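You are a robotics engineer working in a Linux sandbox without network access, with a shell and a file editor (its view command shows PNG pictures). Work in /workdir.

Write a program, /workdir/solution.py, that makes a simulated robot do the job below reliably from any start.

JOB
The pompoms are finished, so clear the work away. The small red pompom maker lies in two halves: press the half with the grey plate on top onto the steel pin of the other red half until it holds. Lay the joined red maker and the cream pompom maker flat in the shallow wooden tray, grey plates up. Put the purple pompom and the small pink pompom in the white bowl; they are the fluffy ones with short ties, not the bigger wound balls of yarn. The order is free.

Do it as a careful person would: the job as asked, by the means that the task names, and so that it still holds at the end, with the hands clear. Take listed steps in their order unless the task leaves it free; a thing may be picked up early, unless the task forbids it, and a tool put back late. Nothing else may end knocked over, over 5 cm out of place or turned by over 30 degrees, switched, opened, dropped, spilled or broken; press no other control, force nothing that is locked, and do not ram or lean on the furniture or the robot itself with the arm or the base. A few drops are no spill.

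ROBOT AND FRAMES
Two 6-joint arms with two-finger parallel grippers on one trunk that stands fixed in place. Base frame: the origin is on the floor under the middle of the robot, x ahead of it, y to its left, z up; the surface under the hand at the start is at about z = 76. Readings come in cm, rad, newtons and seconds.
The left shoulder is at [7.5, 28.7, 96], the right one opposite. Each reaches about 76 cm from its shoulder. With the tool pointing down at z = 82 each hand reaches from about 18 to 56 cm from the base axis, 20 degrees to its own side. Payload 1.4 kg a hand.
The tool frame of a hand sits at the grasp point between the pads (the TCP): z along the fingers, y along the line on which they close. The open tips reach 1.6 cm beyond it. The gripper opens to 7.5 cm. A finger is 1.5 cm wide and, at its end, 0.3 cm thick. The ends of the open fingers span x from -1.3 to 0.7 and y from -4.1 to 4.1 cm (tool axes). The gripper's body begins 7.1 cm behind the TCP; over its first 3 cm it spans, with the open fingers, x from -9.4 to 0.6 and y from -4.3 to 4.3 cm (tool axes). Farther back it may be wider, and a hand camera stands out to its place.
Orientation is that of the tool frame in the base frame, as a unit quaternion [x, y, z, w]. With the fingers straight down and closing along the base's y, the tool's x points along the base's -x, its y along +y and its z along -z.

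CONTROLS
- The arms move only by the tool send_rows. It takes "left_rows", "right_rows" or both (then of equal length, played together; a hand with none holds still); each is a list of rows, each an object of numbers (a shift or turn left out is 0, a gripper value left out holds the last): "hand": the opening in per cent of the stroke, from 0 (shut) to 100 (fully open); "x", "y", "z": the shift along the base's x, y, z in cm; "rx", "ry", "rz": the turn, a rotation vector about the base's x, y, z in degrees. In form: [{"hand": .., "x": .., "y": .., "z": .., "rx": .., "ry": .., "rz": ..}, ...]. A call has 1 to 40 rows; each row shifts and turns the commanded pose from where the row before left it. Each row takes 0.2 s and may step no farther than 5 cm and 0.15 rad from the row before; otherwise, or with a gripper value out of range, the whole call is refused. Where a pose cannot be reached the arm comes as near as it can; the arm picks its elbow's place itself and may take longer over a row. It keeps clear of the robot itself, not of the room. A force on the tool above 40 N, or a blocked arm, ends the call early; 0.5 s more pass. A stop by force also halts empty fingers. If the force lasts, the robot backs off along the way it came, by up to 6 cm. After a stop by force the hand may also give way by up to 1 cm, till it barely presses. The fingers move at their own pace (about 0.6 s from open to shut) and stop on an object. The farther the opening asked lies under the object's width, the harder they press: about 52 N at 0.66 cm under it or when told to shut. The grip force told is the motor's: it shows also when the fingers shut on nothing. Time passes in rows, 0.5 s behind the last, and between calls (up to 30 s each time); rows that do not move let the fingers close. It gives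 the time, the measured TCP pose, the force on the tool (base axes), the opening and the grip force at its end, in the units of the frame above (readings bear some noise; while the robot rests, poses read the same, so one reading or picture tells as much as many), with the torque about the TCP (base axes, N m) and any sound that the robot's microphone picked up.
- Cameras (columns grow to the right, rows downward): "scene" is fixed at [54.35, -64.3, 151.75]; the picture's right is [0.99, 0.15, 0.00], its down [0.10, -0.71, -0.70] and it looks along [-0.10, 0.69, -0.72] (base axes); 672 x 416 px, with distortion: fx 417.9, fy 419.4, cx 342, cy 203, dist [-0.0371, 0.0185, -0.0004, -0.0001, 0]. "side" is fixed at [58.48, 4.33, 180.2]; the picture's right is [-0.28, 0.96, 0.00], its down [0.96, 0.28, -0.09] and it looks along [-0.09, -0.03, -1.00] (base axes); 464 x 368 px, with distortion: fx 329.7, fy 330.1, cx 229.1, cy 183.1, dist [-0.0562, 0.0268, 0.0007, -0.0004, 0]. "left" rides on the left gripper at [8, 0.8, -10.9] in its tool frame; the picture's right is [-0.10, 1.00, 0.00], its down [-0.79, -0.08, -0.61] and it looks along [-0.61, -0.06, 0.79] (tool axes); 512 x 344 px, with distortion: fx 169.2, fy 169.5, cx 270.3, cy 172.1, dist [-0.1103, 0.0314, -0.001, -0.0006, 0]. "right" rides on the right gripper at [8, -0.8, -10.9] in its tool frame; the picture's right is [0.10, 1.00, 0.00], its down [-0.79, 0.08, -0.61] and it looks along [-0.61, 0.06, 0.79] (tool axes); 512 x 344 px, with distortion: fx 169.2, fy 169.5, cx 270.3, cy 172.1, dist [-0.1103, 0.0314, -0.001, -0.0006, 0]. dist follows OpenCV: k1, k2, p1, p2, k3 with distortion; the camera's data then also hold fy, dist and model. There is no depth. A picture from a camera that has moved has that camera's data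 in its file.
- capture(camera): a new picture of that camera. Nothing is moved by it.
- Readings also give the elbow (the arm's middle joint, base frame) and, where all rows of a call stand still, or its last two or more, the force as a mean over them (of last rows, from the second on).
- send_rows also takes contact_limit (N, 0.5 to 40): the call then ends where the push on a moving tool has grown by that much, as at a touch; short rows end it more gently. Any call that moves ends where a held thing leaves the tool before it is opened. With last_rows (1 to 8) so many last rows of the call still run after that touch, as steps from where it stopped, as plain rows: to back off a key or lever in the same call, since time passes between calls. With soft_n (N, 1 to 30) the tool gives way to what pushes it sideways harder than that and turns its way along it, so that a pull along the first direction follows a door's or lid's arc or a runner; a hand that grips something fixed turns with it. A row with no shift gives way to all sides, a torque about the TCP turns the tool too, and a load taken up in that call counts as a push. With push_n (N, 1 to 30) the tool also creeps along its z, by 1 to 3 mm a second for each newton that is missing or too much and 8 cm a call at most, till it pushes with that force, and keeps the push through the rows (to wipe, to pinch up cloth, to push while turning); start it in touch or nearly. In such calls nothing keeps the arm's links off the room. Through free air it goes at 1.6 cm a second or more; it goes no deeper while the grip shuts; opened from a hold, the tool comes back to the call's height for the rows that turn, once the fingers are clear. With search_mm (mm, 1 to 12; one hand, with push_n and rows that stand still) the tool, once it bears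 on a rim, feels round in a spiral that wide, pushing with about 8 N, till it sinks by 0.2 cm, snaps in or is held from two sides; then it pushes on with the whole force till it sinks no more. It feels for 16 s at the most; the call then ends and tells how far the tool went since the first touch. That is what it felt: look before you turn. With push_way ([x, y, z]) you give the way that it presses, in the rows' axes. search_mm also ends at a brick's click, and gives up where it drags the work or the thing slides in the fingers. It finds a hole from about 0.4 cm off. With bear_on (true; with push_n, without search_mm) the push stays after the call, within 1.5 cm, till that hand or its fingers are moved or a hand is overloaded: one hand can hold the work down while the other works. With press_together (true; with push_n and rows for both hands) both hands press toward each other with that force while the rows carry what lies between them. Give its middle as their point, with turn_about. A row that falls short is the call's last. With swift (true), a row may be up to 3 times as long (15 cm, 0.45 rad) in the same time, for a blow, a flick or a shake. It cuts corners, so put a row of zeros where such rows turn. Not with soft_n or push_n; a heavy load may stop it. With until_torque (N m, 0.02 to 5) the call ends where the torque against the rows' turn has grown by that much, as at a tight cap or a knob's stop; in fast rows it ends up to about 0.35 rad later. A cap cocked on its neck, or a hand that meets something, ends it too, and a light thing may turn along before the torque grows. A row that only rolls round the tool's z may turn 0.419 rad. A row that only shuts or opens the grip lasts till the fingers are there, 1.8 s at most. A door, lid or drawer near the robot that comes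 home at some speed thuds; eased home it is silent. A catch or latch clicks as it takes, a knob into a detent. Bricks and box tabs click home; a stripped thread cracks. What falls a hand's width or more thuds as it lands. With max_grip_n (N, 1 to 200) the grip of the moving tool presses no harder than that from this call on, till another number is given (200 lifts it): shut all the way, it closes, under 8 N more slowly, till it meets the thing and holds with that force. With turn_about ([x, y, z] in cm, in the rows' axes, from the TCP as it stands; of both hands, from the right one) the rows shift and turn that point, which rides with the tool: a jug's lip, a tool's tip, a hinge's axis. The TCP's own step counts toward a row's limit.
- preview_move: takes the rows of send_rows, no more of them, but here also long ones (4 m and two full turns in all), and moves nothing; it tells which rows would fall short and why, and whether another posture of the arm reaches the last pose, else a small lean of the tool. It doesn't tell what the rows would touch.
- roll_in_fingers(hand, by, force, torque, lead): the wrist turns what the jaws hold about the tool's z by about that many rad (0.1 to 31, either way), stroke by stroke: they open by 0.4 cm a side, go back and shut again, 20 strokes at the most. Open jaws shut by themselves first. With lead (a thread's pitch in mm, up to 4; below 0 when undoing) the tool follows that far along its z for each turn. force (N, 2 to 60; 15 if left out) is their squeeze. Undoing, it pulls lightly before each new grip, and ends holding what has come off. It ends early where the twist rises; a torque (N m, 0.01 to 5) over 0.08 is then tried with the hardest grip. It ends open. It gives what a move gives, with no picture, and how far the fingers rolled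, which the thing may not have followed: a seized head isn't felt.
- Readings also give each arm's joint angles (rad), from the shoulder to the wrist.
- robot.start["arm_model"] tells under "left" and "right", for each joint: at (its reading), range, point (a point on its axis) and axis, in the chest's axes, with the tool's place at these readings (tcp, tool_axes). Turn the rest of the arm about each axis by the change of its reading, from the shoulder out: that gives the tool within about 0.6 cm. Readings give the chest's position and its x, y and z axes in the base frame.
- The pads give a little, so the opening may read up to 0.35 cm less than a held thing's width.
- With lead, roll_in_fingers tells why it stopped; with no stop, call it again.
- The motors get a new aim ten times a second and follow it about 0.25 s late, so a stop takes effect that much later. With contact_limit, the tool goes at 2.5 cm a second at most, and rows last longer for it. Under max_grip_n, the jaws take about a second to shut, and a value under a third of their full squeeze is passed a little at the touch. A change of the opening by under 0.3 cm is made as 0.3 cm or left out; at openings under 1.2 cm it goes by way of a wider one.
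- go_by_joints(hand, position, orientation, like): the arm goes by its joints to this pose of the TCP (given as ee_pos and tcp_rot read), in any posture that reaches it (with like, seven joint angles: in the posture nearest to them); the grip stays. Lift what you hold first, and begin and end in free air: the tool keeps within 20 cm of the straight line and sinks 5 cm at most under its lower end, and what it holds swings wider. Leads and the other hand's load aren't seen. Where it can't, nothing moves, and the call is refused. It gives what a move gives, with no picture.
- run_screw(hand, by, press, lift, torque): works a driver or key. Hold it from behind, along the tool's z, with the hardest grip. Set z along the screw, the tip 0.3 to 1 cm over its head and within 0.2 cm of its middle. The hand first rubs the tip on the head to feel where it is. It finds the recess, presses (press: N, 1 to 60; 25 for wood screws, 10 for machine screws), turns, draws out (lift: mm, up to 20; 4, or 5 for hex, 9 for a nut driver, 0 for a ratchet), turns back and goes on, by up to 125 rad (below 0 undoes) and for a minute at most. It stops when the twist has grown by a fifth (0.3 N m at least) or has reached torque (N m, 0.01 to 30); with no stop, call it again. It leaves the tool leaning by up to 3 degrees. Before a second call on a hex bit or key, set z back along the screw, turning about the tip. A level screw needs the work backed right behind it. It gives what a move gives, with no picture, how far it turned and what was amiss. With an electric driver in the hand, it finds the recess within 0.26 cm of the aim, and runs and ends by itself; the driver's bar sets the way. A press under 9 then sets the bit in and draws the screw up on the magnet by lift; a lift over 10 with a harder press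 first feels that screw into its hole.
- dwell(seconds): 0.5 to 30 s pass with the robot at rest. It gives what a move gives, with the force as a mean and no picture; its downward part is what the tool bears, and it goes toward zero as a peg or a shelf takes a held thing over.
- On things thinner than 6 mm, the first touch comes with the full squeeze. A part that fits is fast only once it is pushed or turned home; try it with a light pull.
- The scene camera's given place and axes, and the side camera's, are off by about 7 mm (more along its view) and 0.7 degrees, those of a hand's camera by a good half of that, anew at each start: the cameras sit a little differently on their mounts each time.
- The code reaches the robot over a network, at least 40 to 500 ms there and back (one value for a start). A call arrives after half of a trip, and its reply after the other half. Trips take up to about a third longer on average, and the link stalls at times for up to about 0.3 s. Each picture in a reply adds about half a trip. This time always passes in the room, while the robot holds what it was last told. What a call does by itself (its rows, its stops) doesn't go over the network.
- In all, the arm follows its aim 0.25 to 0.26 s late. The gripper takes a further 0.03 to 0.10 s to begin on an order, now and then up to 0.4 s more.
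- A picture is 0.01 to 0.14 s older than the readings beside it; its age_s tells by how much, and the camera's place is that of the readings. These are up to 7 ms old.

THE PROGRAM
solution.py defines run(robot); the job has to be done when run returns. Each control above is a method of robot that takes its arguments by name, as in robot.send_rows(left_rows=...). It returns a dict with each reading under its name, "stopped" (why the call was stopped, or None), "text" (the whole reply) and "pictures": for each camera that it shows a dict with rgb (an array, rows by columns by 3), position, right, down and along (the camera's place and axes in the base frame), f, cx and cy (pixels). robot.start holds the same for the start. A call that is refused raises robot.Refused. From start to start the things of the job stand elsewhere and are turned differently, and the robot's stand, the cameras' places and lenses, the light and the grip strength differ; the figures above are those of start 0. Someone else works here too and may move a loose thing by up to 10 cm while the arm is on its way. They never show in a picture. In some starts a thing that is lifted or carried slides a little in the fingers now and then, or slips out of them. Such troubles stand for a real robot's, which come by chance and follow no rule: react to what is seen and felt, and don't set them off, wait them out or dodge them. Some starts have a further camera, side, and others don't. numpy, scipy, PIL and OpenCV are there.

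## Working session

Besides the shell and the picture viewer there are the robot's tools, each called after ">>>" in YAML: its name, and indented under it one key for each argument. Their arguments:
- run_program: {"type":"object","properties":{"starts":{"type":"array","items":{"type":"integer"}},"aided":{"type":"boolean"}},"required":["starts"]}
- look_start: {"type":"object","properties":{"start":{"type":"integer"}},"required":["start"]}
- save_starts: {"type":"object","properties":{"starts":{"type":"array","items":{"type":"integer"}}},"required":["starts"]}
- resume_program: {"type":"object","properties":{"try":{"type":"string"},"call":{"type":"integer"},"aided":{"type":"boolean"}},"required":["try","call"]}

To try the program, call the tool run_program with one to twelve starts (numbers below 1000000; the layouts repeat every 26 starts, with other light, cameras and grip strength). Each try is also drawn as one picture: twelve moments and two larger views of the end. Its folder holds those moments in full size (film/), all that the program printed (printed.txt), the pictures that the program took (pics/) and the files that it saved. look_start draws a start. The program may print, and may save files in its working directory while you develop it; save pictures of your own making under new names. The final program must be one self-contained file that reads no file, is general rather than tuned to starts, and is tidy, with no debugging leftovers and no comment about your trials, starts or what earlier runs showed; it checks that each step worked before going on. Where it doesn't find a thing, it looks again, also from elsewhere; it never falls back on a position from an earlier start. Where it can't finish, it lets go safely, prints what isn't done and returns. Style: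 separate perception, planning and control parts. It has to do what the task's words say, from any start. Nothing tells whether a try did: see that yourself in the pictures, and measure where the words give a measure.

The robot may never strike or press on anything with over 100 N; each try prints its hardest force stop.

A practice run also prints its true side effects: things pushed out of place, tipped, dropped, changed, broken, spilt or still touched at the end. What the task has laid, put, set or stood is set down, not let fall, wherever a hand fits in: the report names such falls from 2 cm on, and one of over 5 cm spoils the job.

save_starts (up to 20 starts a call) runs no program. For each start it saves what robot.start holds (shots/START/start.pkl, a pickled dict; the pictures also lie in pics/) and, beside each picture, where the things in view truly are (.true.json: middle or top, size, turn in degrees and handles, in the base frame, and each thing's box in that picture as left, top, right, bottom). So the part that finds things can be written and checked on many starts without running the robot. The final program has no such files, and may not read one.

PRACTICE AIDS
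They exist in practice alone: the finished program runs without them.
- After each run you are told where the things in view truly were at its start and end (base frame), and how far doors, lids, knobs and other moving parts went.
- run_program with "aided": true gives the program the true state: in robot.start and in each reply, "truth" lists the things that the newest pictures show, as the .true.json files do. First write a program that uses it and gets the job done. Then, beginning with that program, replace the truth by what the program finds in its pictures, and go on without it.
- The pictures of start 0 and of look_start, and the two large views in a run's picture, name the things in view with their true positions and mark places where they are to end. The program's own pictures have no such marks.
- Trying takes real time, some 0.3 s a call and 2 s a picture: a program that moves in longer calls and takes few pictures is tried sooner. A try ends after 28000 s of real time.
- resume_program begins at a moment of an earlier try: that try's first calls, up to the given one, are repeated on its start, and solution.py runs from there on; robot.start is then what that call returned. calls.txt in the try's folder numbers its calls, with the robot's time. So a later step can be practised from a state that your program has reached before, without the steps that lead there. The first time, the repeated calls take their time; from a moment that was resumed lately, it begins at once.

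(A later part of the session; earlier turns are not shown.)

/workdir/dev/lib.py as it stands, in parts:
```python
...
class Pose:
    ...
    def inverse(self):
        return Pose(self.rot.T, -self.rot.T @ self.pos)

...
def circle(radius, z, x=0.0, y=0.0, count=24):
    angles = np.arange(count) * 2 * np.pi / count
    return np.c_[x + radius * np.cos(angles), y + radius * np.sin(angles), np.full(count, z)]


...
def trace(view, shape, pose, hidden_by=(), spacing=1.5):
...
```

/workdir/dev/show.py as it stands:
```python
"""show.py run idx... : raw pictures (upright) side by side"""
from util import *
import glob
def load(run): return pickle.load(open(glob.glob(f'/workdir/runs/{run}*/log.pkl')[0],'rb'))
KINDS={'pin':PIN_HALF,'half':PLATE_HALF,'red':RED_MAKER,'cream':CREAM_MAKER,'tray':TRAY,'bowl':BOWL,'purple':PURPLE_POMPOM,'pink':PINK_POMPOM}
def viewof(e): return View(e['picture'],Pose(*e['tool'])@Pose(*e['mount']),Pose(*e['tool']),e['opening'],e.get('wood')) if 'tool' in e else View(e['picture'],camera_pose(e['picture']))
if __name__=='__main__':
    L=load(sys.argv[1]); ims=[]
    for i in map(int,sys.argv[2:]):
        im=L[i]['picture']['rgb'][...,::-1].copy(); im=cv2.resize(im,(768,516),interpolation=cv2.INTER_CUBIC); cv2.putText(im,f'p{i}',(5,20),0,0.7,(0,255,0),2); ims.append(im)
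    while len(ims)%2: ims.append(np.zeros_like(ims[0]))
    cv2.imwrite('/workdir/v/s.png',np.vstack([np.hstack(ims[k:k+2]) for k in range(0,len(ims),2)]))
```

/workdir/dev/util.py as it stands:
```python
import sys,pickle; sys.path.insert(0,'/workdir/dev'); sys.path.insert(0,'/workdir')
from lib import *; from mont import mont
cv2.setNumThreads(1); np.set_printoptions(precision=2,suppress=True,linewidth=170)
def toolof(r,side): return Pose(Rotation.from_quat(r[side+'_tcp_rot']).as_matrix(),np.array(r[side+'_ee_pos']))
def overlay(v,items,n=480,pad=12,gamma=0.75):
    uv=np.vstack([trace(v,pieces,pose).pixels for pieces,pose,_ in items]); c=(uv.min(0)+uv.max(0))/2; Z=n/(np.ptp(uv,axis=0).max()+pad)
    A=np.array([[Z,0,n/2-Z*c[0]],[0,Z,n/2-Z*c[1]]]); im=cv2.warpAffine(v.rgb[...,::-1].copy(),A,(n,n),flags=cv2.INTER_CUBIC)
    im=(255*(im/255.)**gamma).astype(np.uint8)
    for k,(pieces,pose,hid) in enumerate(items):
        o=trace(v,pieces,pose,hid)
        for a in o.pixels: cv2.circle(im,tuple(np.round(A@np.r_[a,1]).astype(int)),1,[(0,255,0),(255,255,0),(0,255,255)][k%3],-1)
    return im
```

>>> run_program:
  starts: [10,13,17,18,19,20]
  aided: true

```text
start 10: the program ran to its end; ended at 1021 s after 921 calls; force stops 0; side effects: none; picture: runs/017_start10/film.png
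truly, at the start (base frame, cm): pompom maker middle [53.1, -10.5, 76.8], turned 178.0 degrees; wooden tray top [34.1, 21.5, 76.3], turned 41.0 degrees; pompom middle [65.9, -5.2, 78.6]; bowl top [67.9, -23.7, 76.8], turned -26.0 degrees; pompom middle [53.3, 15.0, 78.0]; pompom maker half middle [41.0, -17.0, 76.8], turned -90.0 degrees; red first upper arch middle [40.3, -17.4, 76.5], turned to 0.0 degrees (shut 0.0, open 180.0); red second upper arch middle [41.7, -16.7, 76.5], turned to 0.0 degrees (shut 0.0, open 180.0); wooden tray middle [34.1, 21.5, 77.5], turned 41.0 degrees; red first lower arch middle [52.8, -9.8, 77.1], turned to 0.0 degrees (shut 0.0, open 180.0); red second lower arch middle [53.4, -11.2, 77.1], turned to 0.0 degrees (shut 0.0, open 180.0); cream first upper arch middle [55.9, 0.7, 78.1], turned to 0.0 degrees (shut 0.0, open 180.0); pompom maker half middle [57.0, 1.0, 78.5], turned -90.0 degrees; cream first lower arch middle [55.9, 0.7, 77.2], turned to 0.0 degrees (shut 0.0, open 180.0); cream second upper arch middle [58.1, 1.3, 78.1], turned to 0.0 degrees (shut 0.0, open 180.0); cream second lower arch middle [58.1, 1.3, 77.2], turned to 0.0 degrees (shut 0.0, open 180.0)
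truly, at the end (base frame, cm): wooden tray top [34.1, 21.5, 76.3], turned 41.0 degrees; pompom maker middle [39.2, 25.5, 77.2], turned -65.0 degrees; pompom middle [69.5, -23.1, 79.7]; bowl top [67.9, -23.7, 76.8], turned -26.0 degrees; pompom middle [64.4, -24.2, 79.7]; pompom maker half middle [39.2, 25.5, 78.9], turned -65.0 degrees; cream second upper arch middle [40.1, 26.2, 78.5], turned to 0.0 degrees (shut 0.0, open 180.0); cream first upper arch middle [38.4, 24.7, 78.5], turned to 0.0 degrees (shut 0.0, open 180.0); cream second lower arch middle [40.1, 26.2, 77.6], turned to 0.0 degrees (shut 0.0, open 180.0); cream first lower arch middle [38.4, 24.7, 77.6], turned to 0.0 degrees (shut 0.0, open 180.0); wooden tray middle [34.1, 21.5, 77.5], turned 41.0 degrees; pompom maker half middle [30.6, 16.7, 78.9], turned -109.0 degrees; red first upper arch middle [29.9, 16.6, 78.6], turned to 0.0 degrees (shut 0.0, open 180.0); red second upper arch middle [31.4, 16.8, 78.6], turned to 0.0 degrees (shut 0.0, open 180.0); red first lower arch middle [29.9, 16.6, 77.5], turned to 0.0 degrees (shut 0.0, open 180.0); red second lower arch middle [31.4, 16.8, 77.5], turned to 0.0 degrees (shut 0.0, open 180.0)
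truly, parts that move: red first upper arch turns from 0 (shut) to 180 (open) degrees: 0 at the start, 0 to 0 on the way, 0 at the end; red second upper arch turns from 0 (shut) to 180 (open) degrees: 0 at the start, 0 to 0 on the way, 0 at the end; red first lower arch turns from 0 (shut) to 180 (open) degrees: 0 at the start, 0 to 0.7 on the way, 0 at the end; red second lower arch turns from 0 (shut) to 180 (open) degrees: 0 at the start, 0 to 0.6 on the way, 0 at the end; cream first upper arch turns from 0 (shut) to 180 (open) degrees: 0 at the start, 0 to 0 on the way, 0 at the end; cream first lower arch turns from 0 (shut) to 180 (open) degrees: 0 at the start, 0 to 0 on the way, 0 at the end; cream second upper arch turns from 0 (shut) to 180 (open) degrees: 0 at the start, 0 to 0 on the way, 0 at the end; cream second lower arch turns from 0 (shut) to 180 (open) degrees: 0 at the start, 0 to 0 on the way, 0 at the end
Looking again: the halves will not join.
Looking again: the halves will not join.
Done: both makers lie in the tray and both pompoms in the bowl.
calls 921 pictures 104 time 1021.4 cpu 63

start 13: the program ran to its end; ended at 748 s after 444 calls; force stops 0; side effects: none; picture: runs/017_start13/film.png
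truly, at the start (base frame, cm): pompom maker middle [37.6, -3.6, 76.8], turned 134.0 degrees; wooden tray top [37.8, 13.5, 76.3], turned 11.0 degrees; pompom middle [70.9, -5.2, 78.6]; bowl top [59.0, -19.0, 76.8], turned 100.0 degrees; pompom middle [58.3, 15.0, 78.0]; wooden tray middle [37.8, 13.5, 77.5], turned 11.0 degrees; red second lower arch middle [37.4, -4.3, 77.1], turned to 0.0 degrees (shut 0.0, open 180.0); red first lower arch middle [37.8, -2.9, 77.1], turned to 0.0 degrees (shut 0.0, open 180.0); pompom maker half middle [46.0, -17.0, 76.8], turned -90.0 degrees; red first upper arch middle [45.3, -17.4, 76.5], turned to 0.0 degrees (shut 0.0, open 180.0); red second upper arch middle [46.7, -16.7, 76.5], turned to 0.0 degrees (shut 0.0, open 180.0); cereal bowl middle [59.0, -19.0, 79.4], turned 100.0 degrees; cream first upper arch middle [60.9, 0.7, 78.1], turned to 0.0 degrees (shut 0.0, open 180.0); pompom maker half middle [62.0, 1.0, 78.5], turned -90.0 degrees; cream first lower arch middle [60.9, 0.7, 77.2], turned to 0.0 degrees (shut 0.0, open 180.0); cream second upper arch middle [63.1, 1.3, 78.1], turned to 0.0 degrees (shut 0.0, open 180.0)
truly, at the end (base frame, cm): pompom maker middle [40.0, -15.7, 76.8], turned 39.0 degrees; wooden tray top [37.8, 13.5, 76.3], turned 11.0 degrees; pompom middle [60.5, -18.5, 79.6]; bowl top [59.0, -19.0, 76.8], turned 100.0 degrees; pompom middle [55.4, -17.9, 80.0]; pompom maker half middle [40.0, -15.7, 78.5], turned -130.0 degrees; red first upper arch middle [39.2, -15.6, 78.2], turned to 0.0 degrees (shut 0.0, open 180.0); red second upper arch middle [40.7, -15.9, 78.2], turned to 0.0 degrees (shut 0.0, open 180.0); red second lower arch middle [39.3, -15.4, 77.1], turned to 0.0 degrees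 (shut 0.0, open 180.0); red first lower arch middle [40.7, -16.0, 77.1], turned to 0.0 degrees (shut 0.0, open 180.0); orange first upper arch middle [59.9, 45.4, 78.1], turned to 0.0 degrees (shut 0.0, open 180.0); wooden tray middle [37.8, 13.5, 77.5], turned 11.0 degrees; orange first lower arch middle [59.9, 45.4, 77.2], turned to 0.0 degrees (shut 0.0, open 180.0); pompom maker half middle [61.5, 45.5, 78.5], turned -98.0 degrees; pompom maker half middle [45.2, 14.5, 78.9], turned -78.0 degrees; cream first upper arch middle [44.2, 14.0, 78.5], turned to 0.0 degrees (shut 0.0, open 180.0)
truly, parts that move: red second lower arch turns from 0 (shut) to 180 (open) degrees: 0 at the start, 0 to 0.1 on the way, 0 at the end; red first lower arch turns from 0 (shut) to 180 (open) degrees: 0 at the start, 0 to 0 on the way, 0 at the end; red first upper arch turns from 0 (shut) to 180 (open) degrees: 0 at the start, 0 to 0 on the way, 0 at the end; red second upper arch turns from 0 (shut) to 180 (open) degrees: 0 at the start, 0 to 0 on the way, 0 at the end; cream first upper arch turns from 0 (shut) to 180 (open) degrees: 0 at the start, 0 to 0 on the way, 0 at the end; cream first lower arch turns from 0 (shut) to 180 (open) degrees: 0 at the start, 0 to 0 on the way, 0 at the end; cream second upper arch turns from 0 (shut) to 180 (open) degrees: 0 at the start, 0 to 0 on the way, 0 at the end; orange first upper arch turns from 0 (shut) to 180 (open) degrees: 0 at the start, 0 to 0 on the way, 0 at the end
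Looking again: the red half with the pin is not where it was seen.
Looking again: the red half with the grey plate is out of reach.
Looking again: the red half with the grey plate is out of reach.
Looking again: the red half with the grey plate is out of reach.
Looking again: the red half with the grey plate is out of reach.
Looking again: the red half with the grey plate is out of reach.
Looking again: the red half with the grey plate is out of reach.
Looking again: the red half with the grey plate is not to be seen.
Looking again: the red half with the grey plate is not to be seen.
Looking again: the cream maker is not in the hand.
Not done: the red halves are not joined and not in the tray.
calls 444 pictures 87 time 748.2 cpu 113

start 17: the program ran to its end; ended at 534 s after 324 calls; force stops 0; side effects: none; picture: runs/017_start17/film.png
truly, at the start (base frame, cm): pompom maker middle [27.9, 3.1, 76.8], turned -139.0 degrees; wooden tray top [33.1, 31.8, 76.3], turned -102.0 degrees; pompom middle [60.9, -0.2, 78.6]; bowl top [60.2, -19.7, 76.8], turned -34.0 degrees; pompom middle [48.3, 20.0, 78.0]; red second lower arch middle [28.6, 2.8, 77.1], turned to 0.0 degrees (shut 0.0, open 180.0); red first lower arch middle [27.2, 3.4, 77.1], turned to 0.0 degrees (shut 0.0, open 180.0); pompom maker half middle [36.0, -12.0, 76.8], turned -90.0 degrees; red first upper arch middle [35.3, -12.3, 76.5], turned to 0.0 degrees (shut 0.0, open 180.0); red second upper arch middle [36.7, -11.7, 76.5], turned to 0.0 degrees (shut 0.0, open 180.0); wooden tray middle [33.1, 31.8, 77.5], turned -102.0 degrees; cream first upper arch middle [50.9, 5.7, 78.1], turned to 0.0 degrees (shut 0.0, open 180.0); pompom maker half middle [52.0, 6.0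, 78.5], turned -90.0 degrees; pompom tie middle [53.0, 17.3, 76.4]; cream first lower arch middle [50.9, 5.7, 77.2], turned to 0.0 degrees (shut 0.0, open 180.0); cream second upper arch middle [53.1, 6.3, 78.1], turned to 0.0 degrees (shut 0.0, open 180.0)
truly, at the end (base frame, cm): wooden tray top [33.1, 31.8, 76.3], turned -102.0 degrees; pompom middle [62.0, -19.5, 79.7]; bowl top [60.2, -19.7, 76.8], turned -34.0 degrees; pompom middle [56.8, -20.1, 80.0]; pompom maker half middle [34.4, 37.9, 78.9], turned -73.0 degrees; red first upper arch middle [33.8, 37.3, 78.6], turned to 0.0 degrees (shut 0.0, open 180.0); red second upper arch middle [34.9, 38.4, 78.6], turned to 0.0 degrees (shut 0.0, open 180.0); red first lower arch middle [33.8, 37.3, 77.5], turned to 0.0 degrees (shut 0.0, open 180.0); red second lower arch middle [34.9, 38.4, 77.5], turned to 0.0 degrees (shut 0.0, open 180.0); wooden tray middle [33.1, 31.8, 77.5], turned -102.0 degrees; cream first upper arch middle [31.4, 26.9, 78.5], turned to 0.0 degrees (shut 0.0, open 180.0); pompom maker half middle [31.7, 25.8, 78.9], turned -178.0 degrees; cream first lower arch middle [31.4, 26.9, 77.6], turned to 0.0 degrees (shut 0.0, open 180.0); cream second upper arch middle [32.1, 24.7, 78.5], turned to 0.0 degrees (shut 0.0, open 180.0); orange first upper arch middle [49.9, 50.4, 78.1], turned to 0.0 degrees (shut 0.0, open 180.0); orange first lower arch middle [49.9, 50.4, 77.2], turned to 0.0 degrees (shut 0.0, open 180.0)
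truly, parts that move: red second lower arch turns from 0 (shut) to 180 (open) degrees: 0 at the start, 0 to 0 on the way, 0 at the end; red first lower arch turns from 0 (shut) to 180 (open) degrees: 0 at the start, 0 to 0 on the way, 0 at the end; red first upper arch turns from 0 (shut) to 180 (open) degrees: 0 at the start, 0 to 0 on the way, 0 at the end; red second upper arch turns from 0 (shut) to 180 (open) degrees: 0 at the start, 0 to 0 on the way, 0 at the end; cream first upper arch turns from 0 (shut) to 180 (open) degrees: 0 at the start, 0 to 0 on the way, 0 at the end; cream first lower arch turns from 0 (shut) to 180 (open) degrees: 0 at the start, 0 to 0 on the way, 0 at the end; cream second upper arch turns from 0 (shut) to 180 (open) degrees: 0 at the start, 0 to 0 on the way, 0 at the end; cream second lower arch turns from 0 (shut) to 180 (open) degrees: 0 at the start, 0 to 0 on the way, 0 at the end
Done: both makers lie in the tray and both pompoms in the bowl.
calls 324 pictures 47 time 534.0 cpu 52

start 18: the program ran to its end; ended at 641 s after 352 calls; force stops 0; side effects: none; picture: runs/017_start18/film.png
truly, at the start (base frame, cm): pompom maker middle [35.6, -1.6, 76.8], turned -160.0 degrees; wooden tray top [38.9, 27.4, 76.3], turned 42.0 degrees; pompom middle [70.9, -5.2, 78.6]; bowl top [70.4, -21.7, 76.8], turned 83.0 degrees; pompom middle [58.3, 15.0, 78.0]; red first lower arch middle [35.0, -1.1, 77.1], turned to 0.0 degrees (shut 0.0, open 180.0); red second lower arch middle [36.2, -2.1, 77.1], turned to 0.0 degrees (shut 0.0, open 180.0); wooden tray middle [38.9, 27.4, 77.5], turned 42.0 degrees; pompom maker half middle [46.0, -17.0, 76.8], turned -90.0 degrees; red first upper arch middle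 [45.3, -17.3, 76.5], turned to 0.0 degrees (shut 0.0, open 180.0); red second upper arch middle [46.7, -16.7, 76.5], turned to 0.0 degrees (shut 0.0, open 180.0); cream first upper arch middle [60.9, 0.7, 78.1], turned to 0.0 degrees (shut 0.0, open 180.0); pompom maker half middle [62.0, 1.0, 78.5], turned -90.0 degrees; cream first lower arch middle [60.9, 0.7, 77.2], turned to 0.0 degrees (shut 0.0, open 180.0); pompom tie middle [63.0, 12.3, 76.4]; cream second upper arch middle [63.1, 1.3, 78.1], turned to 0.0 degrees (shut 0.0, open 180.0)
truly, at the end (base frame, cm): wooden tray top [38.9, 27.4, 76.3], turned 42.0 degrees; pompom middle [71.8, -22.0, 79.4]; bowl top [70.4, -21.7, 76.8], turned 83.0 degrees; pompom middle [66.6, -21.7, 80.5]; pompom maker half middle [43.4, 31.4, 78.9], turned 72.0 degrees; red second upper arch middle [42.6, 31.3, 78.6], turned to 0.0 degrees (shut 0.0, open 180.0); pompom maker half middle [34.6, 23.6, 78.9], turned -88.0 degrees; red second lower arch middle [42.6, 31.3, 77.5], turned to 0.0 degrees (shut 0.0, open 180.0); red first upper arch middle [44.1, 31.5, 78.6], turned to 0.0 degrees (shut 0.0, open 180.0); cream first upper arch middle [33.5, 23.2, 78.5], turned to 0.0 degrees (shut 0.0, open 180.0); cream second upper arch middle [35.7, 23.9, 78.5], turned to 0.0 degrees (shut 0.0, open 180.0); wooden tray middle [38.9, 27.4, 77.5], turned 42.0 degrees; cream first lower arch middle [33.5, 23.2, 77.6], turned to 0.0 degrees (shut 0.0, open 180.0); red first lower arch middle [44.1, 31.5, 77.5], turned to 0.0 degrees (shut 0.0, open 180.0); cream second lower arch middle [35.7, 23.9, 77.6], turned to 0.0 degrees (shut 0.0, open 180.0); index card middle [57.5, -60.5, 76.1], turned -87.0 degrees
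truly, parts that move: red first lower arch turns from 0 (shut) to 180 (open) degrees: 0 at the start, 0 to 0 on the way, 0 at the end; red second lower arch turns from 0 (shut) to 180 (open) degrees: 0 at the start, 0 to 0 on the way, 0 at the end; red first upper arch turns from 0 (shut) to 180 (open) degrees: 0 at the start, 0 to 0 on the way, 0 at the end; red second upper arch turns from 0 (shut) to 180 (open) degrees: 0 at the start, 0 to 0 on the way, 0 at the end; cream first upper arch turns from 0 (shut) to 180 (open) degrees: 0 at the start, 0 to 0 on the way, 0 at the end; cream first lower arch turns from 0 (shut) to 180 (open) degrees: 0 at the start, 0 to 0 on the way, 0 at the end; cream second upper arch turns from 0 (shut) to 180 (open) degrees: 0 at the start, 0 to 0 on the way, 0 at the end; orange first upper arch turns from 0 (shut) to 180 (open) degrees: 0 at the start, 0 to 0 on the way, 0 at the end
Done: both makers lie in the tray and both pompoms in the bowl.
calls 352 pictures 47 time 640.3 cpu 50

start 19: the program ran to its end; ended at 685 s after 395 calls; force stops 0; side effects: none; picture: runs/017_start19/film.png
truly, at the start (base frame, cm): pompom maker middle [34.8, -6.7, 76.8], turned 138.0 degrees; wooden tray top [32.8, 25.9, 76.3], turned -102.0 degrees; pompom middle [65.9, -5.2, 78.6]; bowl top [66.0, -25.7, 76.8], turned 149.0 degrees; pompom middle [53.3, 15.0, 78.0]; red second lower arch middle [34.6, -7.4, 77.1], turned to 0.0 degrees (shut 0.0, open 180.0); red first lower arch middle [35.0, -6.0, 77.1], turned to 0.0 degrees (shut 0.0, open 180.0); pompom maker half middle [41.0, -17.0, 76.8], turned -90.0 degrees; red first upper arch middle [40.3, -17.4, 76.5], turned to 0.0 degrees (shut 0.0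, open 180.0); wooden tray middle [32.8, 25.9, 77.5], turned -102.0 degrees; red second upper arch middle [41.7, -16.7, 76.5], turned to 0.0 degrees (shut 0.0, open 180.0); cream first upper arch middle [55.9, 0.7, 78.1], turned to 0.0 degrees (shut 0.0, open 180.0); pompom maker half middle [57.0, 1.0, 78.5], turned -90.0 degrees; cream first lower arch middle [55.9, 0.7, 77.2], turned to 0.0 degrees (shut 0.0, open 180.0); cream second upper arch middle [58.1, 1.3, 78.1], turned to 0.0 degrees (shut 0.0, open 180.0); pompom tie middle [58.0, 12.3, 76.4]
truly, at the end (base frame, cm): wooden tray top [32.8, 25.9, 76.3], turned -102.0 degrees; pompom middle [66.5, -25.2, 79.5]; bowl top [66.0, -25.7, 76.8], turned 149.0 degrees; pompom middle [61.7, -26.1, 80.8]; pompom maker half middle [34.5, 31.7, 78.9], turned -72.0 degrees; red second upper arch middle [35.1, 32.3, 78.6], turned to 0.0 degrees (shut 0.0, open 180.0); red first upper arch middle [34.0, 31.2, 78.6], turned to 0.0 degrees (shut 0.0, open 180.0); red second lower arch middle [35.0, 32.3, 77.5], turned to 0.0 degrees (shut 0.0, open 180.0); red first lower arch middle [34.0, 31.2, 77.5], turned to 0.0 degrees (shut 0.0, open 180.0); wooden tray middle [32.8, 25.9, 77.5], turned -102.0 degrees; cream second upper arch middle [31.2, 21.3, 78.5], turned to 0.0 degrees (shut 0.0, open 180.0); pompom maker half middle [31.6, 20.2, 78.9], turned 2.0 degrees; cream second lower arch middle [31.2, 21.3, 77.6], turned to 0.0 degrees (shut 0.0, open 180.0); cream first upper arch middle [32.0, 19.1, 78.5], turned to 0.0 degrees (shut 0.0, open 180.0); cream first lower arch middle [32.0, 19.1, 77.6], turned to 0.0 degrees (shut 0.0, open 180.0); orange first upper arch middle [54.9, 45.4, 78.1], turned to 0.0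 degrees (shut 0.0, open 180.0)
truly, parts that move: red second lower arch turns from 0 (shut) to 180 (open) degrees: 0 at the start, 0 to 0 on the way, 0 at the end; red first lower arch turns from 0 (shut) to 180 (open) degrees: 0 at the start, 0 to 0 on the way, 0 at the end; red first upper arch turns from 0 (shut) to 180 (open) degrees: 0 at the start, 0 to 0 on the way, 0 at the end; red second upper arch turns from 0 (shut) to 180 (open) degrees: 0 at the start, 0 to 0 on the way, 0 at the end; cream first upper arch turns from 0 (shut) to 180 (open) degrees: 0 at the start, 0 to 0 on the way, 0 at the end; cream first lower arch turns from 0 (shut) to 180 (open) degrees: 0 at the start, 0 to 0 on the way, 0 at the end; cream second upper arch turns from 0 (shut) to 180 (open) degrees: 0 at the start, 0 to 0 on the way, 0 at the end; orange first upper arch turns from 0 (shut) to 180 (open) degrees: 0 at the start, 0 to 0 on the way, 0 at the end
Looking again: the wooden tray is not where it was seen.
Done: both makers lie in the tray and both pompoms in the bowl.
calls 395 pictures 58 time 684.5 cpu 65

start 20: the program ran to its end; ended at 516 s after 372 calls; force stops 0; side effects: none; picture: runs/017_start20/film.png
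truly, at the start (base frame, cm): pompom maker middle [45.4, -0.5, 76.8], turned 25.0 degrees; wooden tray top [32.9, 20.8, 76.3], turned 117.0 degrees; pompom middle [65.9, -10.2, 78.6]; bowl top [56.3, -33.0, 76.8], turned 169.0 degrees; pompom middle [53.3, 10.0, 78.0]; pompom maker half middle [41.0, -22.0, 76.8], turned -90.0 degrees; red first upper arch middle [40.3, -22.4, 76.5], turned to 0.0 degrees (shut 0.0, open 180.0); wooden tray middle [32.9, 20.8, 77.5], turned 117.0 degrees; red second upper arch middle [41.7, -21.7, 76.5], turned to 0.0 degrees (shut 0.0, open 180.0); red second lower arch middle [44.8, 0.0, 77.1], turned to 0.0 degrees (shut 0.0, open 180.0); red first lower arch middle [46.0, -1.0, 77.1], turned to 0.0 degrees (shut 0.0, open 180.0); cream first upper arch middle [55.9, -4.3, 78.1], turned to 0.0 degrees (shut 0.0, open 180.0); cereal bowl middle [56.3, -33.0, 79.4], turned 169.0 degrees; pompom maker half middle [57.0, -4.0, 78.5], turned -90.0 degrees; cream first lower arch middle [55.9, -4.3, 77.2], turned to 0.0 degrees (shut 0.0, open 180.0); cream second upper arch middle [58.1, -3.7, 78.1], turned to 0.0 degrees (shut 0.0, open 180.0)
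truly, at the end (base frame, cm): wooden tray top [32.9, 20.8, 76.3], turned 117.0 degrees; pompom middle [58.1, -33.8, 79.7]; bowl top [56.3, -33.0, 76.8], turned 169.0 degrees; pompom middle [53.2, -31.8, 79.6]; pompom maker half middle [29.9, 26.1, 78.9], turned 147.0 degrees; red first upper arch middle [30.0, 26.9, 78.6], turned to 0.0 degrees (shut 0.0, open 180.0); red second lower arch middle [30.0, 26.9, 77.5], turned to 0.0 degrees (shut 0.0, open 180.0); red second upper arch middle [29.9, 25.4, 78.6], turned to 0.0 degrees (shut 0.0, open 180.0); red first lower arch middle [29.9, 25.4, 77.5], turned to 0.0 degrees (shut 0.0, open 180.0); wooden tray middle [32.9, 20.8, 77.5], turned 117.0 degrees; orange first upper arch middle [54.9, 40.4, 78.1], turned to 0.0 degrees (shut 0.0, open 180.0); comb middle [52.5, 58.0, 76.2], turned -82.0 degrees; cream first upper arch middle [35.0, 16.3, 78.5], turned to 0.0 degrees (shut 0.0, open 180.0); orange first lower arch middle [54.9, 40.4, 77.2], turned to 0.0 degrees (shut 0.0, open 180.0); pompom maker half middle [56.5, 40.5, 78.5], turned -98.0 degrees; pompom maker half middle [35.8, 15.4, 78.9], turned -152.0 degrees
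truly, parts that move: red first upper arch turns from 0 (shut) to 180 (open) degrees: 0 at the start, 0 to 0 on the way, 0 at the end; red second upper arch turns from 0 (shut) to 180 (open) degrees: 0 at the start, 0 to 0 on the way, 0 at the end; red second lower arch turns from 0 (shut) to 180 (open) degrees: 0 at the start, 0 to 0 on the way, 0 at the end; red first lower arch turns from 0 (shut) to 180 (open) degrees: 0 at the start, 0 to 0 on the way, 0 at the end; cream first upper arch turns from 0 (shut) to 180 (open) degrees: 0 at the start, 0 to 0 on the way, 0 at the end; cream first lower arch turns from 0 (shut) to 180 (open) degrees: 0 at the start, 0 to 0 on the way, 0 at the end; cream second upper arch turns from 0 (shut) to 180 (open) degrees: 0 at the start, 0 to 0 on the way, 0 at the end; orange first upper arch turns from 0 (shut) to 180 (open) degrees: 0 at the start, 0 to 0 on the way, 0 at the end
Done: both makers lie in the tray and both pompoms in the bowl.
calls 372 pictures 51 time 516.4 cpu 51
```

```bash
cd /workdir; head -42 runs/017_start13/trace.txt | cut -c1-210; grep -n "cream" runs/017_start13/trace.txt | grep -v SURVEY | cut -c1-200
```

```text
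#4 p1 SURVEY tray:[37.5 13.1]e0.5 bowl:[ 58.8 -19.5]e0.5 half:[ 45.8 -17.6]e0.6 pin:[37.3 -4.2]e0.7 cream:[61.8  0.5] purple:[70.7 -5.6]e0.5 pink:[58.1 14.6]e0.4 {'scene': [0.0, 0.0], 'side': [0.0, 0.0]}
ERRAND half ('half', 'direct')
   #6 p2 see half 0.69 s1.0 [ 45.48 -16.24  75.81] d [-0.3  1.3 -0.2] tilt [-2.4  2.1] err [-0.5  0.8]
   #6 grasp right lean 15 az -264
   #11 p3 see half 0.70 s1.0 [ 44.98 -16.21  75.59] d [-0.5  0.  -0.2] tilt [-0.4  1.6] err [-1.   0.8]
   #14 p4 see half 0.75 s1.0 [ 45.   -16.24  75.78] d [ 0.  -0.   0.2] tilt [-0.2 -0. ] err [-1.   0.8]
   #23 shut w 4.48 F 37.3
   #25 p5 hold half [-0.29 -0.02  1.97] d [ 0.15 -0.07  0.33] turn [ 0.4  0.2 -0.1]
   #27 p6 see pin 0.89 s0.5 [35.67 -2.68 76.08] d [-1.3  1.5  0.1] tilt [-3.3  2.3] err [-1.9  0.9]
   #27 place [35.67 -2.68 77.78] cost 2.4 lean 15
   #35 p7 hold half [-0.   -0.1   1.85] d [ 0.29 -0.08 -0.13] turn [ 2.7  4.3 -0.6]
   #35 p7 beneath 0.00 rel [ 0.28 -0.08  3.2 ] tilt 5.2 toolz 81.07 true [-0.4  0.   3.2]
   #35 threaded False [0.24 0.17 3.2 ]
   #40 p8 hangs False side 0.55 table 0.94 true [-2.9  1.7  6. ]
   #42 p9 see pin 0.92 s0.7 [35.44 -2.96 76.02] d [-0.2 -0.3 -0.1] tilt [-2.7  1.8] err [-2.2  0.6]
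   #42 place [35.44 -2.96 77.72] cost 1.6 lean 11
   #50 p10 beneath 0.83 rel [-0.74 -0.3   2.82] tilt 0.5 toolz 80.52 true [-1.  -0.3  2.6]
   #53 p11 beneath 0.67 rel [-0.07 -0.08  2.83] tilt 0.0 toolz 80.50 true [-0.4 -0.1  2.6]
   #68 lowered, borne True off [0.31 0.16 1.48] lag 1.9
   #68 threaded True [0.09 0.38 1.69]
   #84 pressed snap=False z 79.32
   #88 p12 hangs False side 0.53 table 1.00 true [-2.6  2.1  4.4]
   #90 p13 see pin 0.92 s0.7 [36.4  -2.87 76.03] d [ 0.3 -0.2  0.2] tilt [-2.6  1.2] err [-2.2  0.8]
   #90 place [36.4  -2.87 77.73] cost 1.6 lean 11
   #98 p14 beneath 0.78 rel [-0.56  0.04  3.11] tilt 0.4 toolz 80.86 true [-0.8  0.   3. ]
   #102 p15 beneath 0.70 rel [-0.03  0.03  2.91] tilt 0.1 toolz 80.64 true [-0.3  0.1  2.7]
   #117 lowered, borne True off [0.59 0.19 1.6 ] lag 2.0
   #117 threaded True [0.25 0.62 1.8 ]
   #122 TEXT ['heard: snap']
   #123 pressed snap=True z 79.53
   #127 p16 hangs False side 0.00 table 0.04 true [-0.1  0.   1.7]
   #129 p17 see pin NONE
   #131 p18 see pin NONE
   #131 SETBACK the red half with the pin is not where it was seen
   #134 place [ 39. -15.  76.] cost 0.8 lean 11
   #144 lowered, borne True off [0.09 0.03 2.53] lag 1.8
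#153 p23 SURVEY tray:[36.9 13.8]e0.9 bowl:[ 58.2 -18.8]e0.8 half:[ 38.8 -16.2]e1.3 pin:[ 40.2 -15.1]e0.6 cream:[61.2  1.2] purple:[70.  -4.9]e0.9 pink:[57.5 15.3]e0.9 {'scene': [0.0, 0.0], 'side': [-0.6, 0.7]}
ERRAND half None
   #153 SETBACK the red half with the grey plate is out of reach
#157 p25 SURVEY tray:[36.9 13.8]e0.9 bowl:[ 58.2 -18.8]e0.8 half:[ 38.8 -16.2]e1.3 pin:[ 40.2 -15.1]e0.6 cream:[61.2  1.2] purple:[70.  -4.9]e0.9 pink:[57.5 15.2]e0.9 {'scene': [0.0, 0.0], 'side': [-0.6, 0.7]}
ERRAND half None
   #157 SETBACK the red half with the grey plate is out of reach
74:ERRAND cream ('cream', 'direct')
75:   #222 p54 see cream 0.60 s1.0 [62.08  2.48 77.24] d [0.9 1.3 1.2] tilt [-1.7 -3.7] err [0.1 1.5]
77:   #226 p55 see cream 0.57 s1.0 [61.72  2.07 77.26] d [-0.4 -0.4  0. ] tilt [-0.8 -0.9] err [-0.3  1.1]
78:   #231 p56 see cream 0.58 s1.0 [61.76  2.05 77.47] d [ 0.  -0.   0.2] tilt [-0.1 -0.2] err [-0.2  1.1]
80:   #252 p58 hold cream NONE
81:   #252 SETBACK the cream maker is not in the hand
82:   #253 p59 hold cream NONE
83:   #253 SETBACK the cream maker is not in the hand
87:   #275 p62 see cream 0.70 s1.0 [45.3  14.2  76.02] d [-0. -0.  0.] tilt [-0.1  0.5] err [ 0.1 -0.3]
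88:   #275 CHECK ['cream'] True
123:   #440 p85 see cream 0.67 s1.0 [45.33 14.22 76.02] d [-0. -0.  0.] tilt [-0.1  0.5] err [ 0.1 -0.3]
124:   #440 CHECK ['cream'] True
```

```bash
cd /workdir && grep -n "threaded\|pressed\|hangs\|SETBACK\|grasp\|beneath\|ERRAND\|place\|lowered" runs/017_start10/trace.txt | head -75 | cut -c1-150; grep -B6 -A3 SETBACK runs/017_start19/trace.txt | cut -c1-200
```

```text
2:ERRAND half ('half', 'direct')
4:   #6 grasp right lean 20 az 89
8:   #26 place [ 53.67 -10.9   77.3 ] cost 5.0 lean 20
9:   #36 p6 beneath 0.79 rel [0.07 0.2  2.9 ] tilt 0.9 toolz 80.28 true [0.4 0.2 3. ]
10:   #41 p7 beneath 0.81 rel [0.4  0.16 3.03] tilt 0.2 toolz 80.34 true [0.7 0.2 3.1]
11:   #44 p8 beneath 0.84 rel [-0.03 -0.02  3.04] tilt 0.6 toolz 80.44 true [0.3 0.  3.1]
12:   #64 lowered, borne True off [0.21 0.07 1.2 ] lag 2.1
13:   #64 threaded True [0.24 0.09 1.4 ]
14:   #85 pressed snap=False z 78.68
16:   #91 p9 hangs False side 0.00 table 0.84 true [ 3.7 -0.2  3.2]
18:   #93 place [ 53.23 -11.13  77.05] cost 6.0 lean 25
19:   #107 p11 beneath 0.74 rel [0.06 0.2  2.76] tilt 0.1 toolz 79.89 true [0.4 0.2 2.8]
20:   #114 p12 beneath 0.73 rel [-0.07  0.13  3.19] tilt 0.2 toolz 80.35 true [0.1 0.2 3.3]
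21:   #119 p13 beneath 0.77 rel [-0.04  0.01  3.24] tilt 0.4 toolz 80.38 true [0.2 0.  3.4]
22:   #139 lowered, borne True off [0.22 0.1  1.23] lag 2.1
23:   #139 threaded True [0.25 0.13 1.44]
24:   #161 pressed snap=False z 78.42
26:   #165 p14 hangs False side 0.00 table 0.80 true [ 3.6 -0.6  4. ]
28:   #167 place [ 53.85 -10.72  77.09] cost 8.8 lean 30
29:   #178 p16 beneath 0.68 rel [-0.02  0.1   2.81] tilt 0.8 toolz 79.74 true [0.2 0.1 3. ]
30:   #189 lowered, borne True off [0.38 0.13 2.11] lag 2.1
31:   #189 threaded False [0.4  0.17 2.32]
32:   #193 p17 hangs False side 0.00 table 0.59 true [ 3.3 -0.2  5. ]
34:   #195 place [ 53.05 -11.23  77.01] cost 8.9 lean 30
35:   #205 p19 beneath 0.71 rel [0.15 0.13 3.04] tilt 0.3 toolz 79.85 true [0.4 0.1 3.1]
36:   #214 p20 beneath 0.70 rel [-0.14  0.04  3.05] tilt 0.2 toolz 79.86 true [0.1 0.  3.1]
37:   #217 p21 beneath 0.72 rel [0.09 0.13 3.23] tilt 0.3 toolz 79.94 true [0.3 0.1 3.3]
38:   #225 p22 beneath 0.70 rel [-0.04  0.03  3.08] tilt 0.2 toolz 79.89 true [0.2 0.  3.2]
39:   #240 lowered, borne True off [0.29 0.02 1.31] lag 2.1
40:   #240 threaded True [0.31 0.04 1.52]
41:   #262 pressed snap=False z 78.29
43:   #266 p23 hangs False side 0.00 table 0.97 true [ 3.8 -0.1  4. ]
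44:   #266 SETBACK the halves will not join
45:   #269 place [39. -9. 76.] cost 1.5 lean 34
46:   #284 lowered, borne True off [0.57 0.44 0.53] lag 1.7
48:ERRAND half ('half', 'direct')
51:   #295 grasp right lean 20 az 32
57:   #313 place [ 52.95 -11.56  76.95] cost 4.0 lean 18
58:   #325 p34 beneath 0.81 rel [-0.2  -0.03  2.75] tilt 0.1 toolz 80.08 true [ 0.1 -0.1  2.7]
59:   #332 p35 beneath 0.83 rel [-0.06 -0.06  2.72] tilt 0.4 toolz 80.09 true [ 0.2 -0.1  2.7]
60:   #349 lowered, borne True off [0.12 0.08 1.37] lag 2.2
61:   #349 threaded True [0.12 0.1  1.57]
62:   #372 pressed snap=False z 78.84
64:   #387 p36 hangs False side 0.03 table 0.84 true [ 2.6 -1.1  4.4]
66:   #389 place [ 53.51 -11.04  77.31] cost 5.3 lean 23
67:   #400 p38 beneath 0.75 rel [0.14 0.36 3.09] tilt 0.7 toolz 80.29 true [0.4 0.4 3.2]
68:   #405 p39 beneath 0.77 rel [0.13 0.22 2.98] tilt 0.2 toolz 80.16 true [0.5 0.2 3. ]
69:   #409 p40 beneath 0.77 rel [-0.08 -0.02  2.93] tilt 0.3 toolz 80.12 true [0.3 0.  3. ]
70:   #428 lowered, borne True off [0.4  0.14 1.16] lag 2.1
71:   #428 threaded True [0.43 0.19 1.36]
72:   #450 pressed snap=False z 78.37
74:   #455 p41 hangs False side 0.00 table 0.74 true [ 3.4 -0.8  4.1]
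76:   #457 place [ 53.58 -10.71  77.09] cost 8.0 lean 29
77:   #466 p43 beneath 0.69 rel [-0.03  0.26  3.03] tilt 0.1 toolz 79.86 true [0.1 0.3 3.2]
78:   #470 p44 beneath 0.70 rel [-0.13  0.21  2.89] tilt 0.1 toolz 79.73 true [0.  0.2 3. ]
79:   #472 p45 beneath 0.70 rel [-0.07  0.06  2.89] tilt 0.3 toolz 79.70 true [0.1 0.1 3. ]
80:   #484 lowered, borne True off [0.56 0.17 2.14] lag 2.2
81:   #484 threaded False [0.58 0.27 2.35]
82:   #488 p46 hangs False side 0.00 table 0.55 true [ 3.7 -0.3  4.8]
84:   #490 place [ 52.5  -11.3   77.06] cost 8.1 lean 29
85:   #502 p48 beneath 0.67 rel [-0.    0.24  2.93] tilt 0.4 toolz 79.82 true [0.2 0.3 3. ]
86:   #507 p49 beneath 0.69 rel [-0.2   0.21  2.83] tilt 0.3 toolz 79.66 true [0.1 0.2 2.9]
87:   #511 p50 beneath 0.69 rel [-0.02 -0.07  2.97] tilt 0.2 toolz 79.81 true [0.2 0.  3.1]
88:   #527 lowered, borne True off [0.66 0.25 2.13] lag 2.2
89:   #527 threaded False [0.67 0.36 2.34]
90:   #532 p51 hangs False side 0.00 table 0.66 true [ 3.4 -0.4  4.9]
91:   #532 SETBACK the halves will not join
92:   #535 place [33. -3. 76.] cost 1.2 lean 29
93:   #549 lowered, borne True off [0.04 0.06 0.86] lag 1.9
95:ERRAND half ('half', 'direct')
98:   #562 grasp right lean 20 az 44
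104:   #580 place [ 51.93 -12.08  77.46] cost 3.9 lean 19
105:   #589 p62 beneath 0.78 rel [0.26 0.12 3.17] tilt 0.4 toolz 80.65 true [0.5 0.1 3.4]
106:   #595 p63 beneath 0.75 rel [-0.02  0.04  2.92] tilt 0.1 toolz 80.36 true [0.2 0.  3.1]
107:   #610 lowered, borne True off [0.39 0.09 2.13] lag 2.1
   #153 p23 see cream 0.56 s1.0 [56.83  3.4  76.8 ] d [-0.5  0.3  0.3] tilt [0.6 2. ] err [-0.2  2.4]
   #157 p24 see cream 0.58 s1.0 [56.78  3.33 77.05] d [-0.  -0.1  0.3] tilt [-0.4 -0.4] err [-0.   2.3]
   #182 shut w 6.47 F 34.9
   #187 p26 hold cream [1.21 0.03 1.28] d [ 0.43 -0.06 -0.43] turn [-0.7 -0.4  0.7]
   #187 p26 see tray NONE
   #189 p27 see tray NONE
   #189 SETBACK the wooden tray is not where it was seen
   #192 p29 hold cream [-0.13 -0.07  2.6 ] d [-1.35 -0.1   1.32] turn [ 0.2  2.1 -0.4]
   #192 place [39. -9. 76.] cost 2.8 lean 43
   #206 lowered, borne True off [1.21 0.79 2.65] lag 1.8
```

```bash
cd /workdir/dev && python3 - <<'EOF'
from show import *
ims=[]
for run,i in [('017_start13',12),('017_start13',16),('017_start13',57),('017_start13',58),('017_start19',26),('017_start19',27)]:
    e=load(run)[i]; v=viewof(e); im=cv2.resize(v.rgb[...,::-1].copy(),None,fx=1.5,fy=1.5,interpolation=cv2.INTER_CUBIC)
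    if e['load']:
        o=trace(v,KINDS[e['load']].shape,v.tool@Pose(*e['hold']).inverse(),spacing=4)
        for a in o.pixels: cv2.circle(im,tuple(np.round(a*1.5+0.25).astype(int)),1,(0,255,0),-1)
    cv2.putText(im,f'{run} p{i}',(5,20),0,0.7,(0,255,0),2); ims.append(im[:400])
cv2.imwrite('/workdir/v/s.png',np.vstack([np.hstack(ims[k:k+2]) for k in range(0,len(ims),2)]))
EOF
```

```text
(no output)
```

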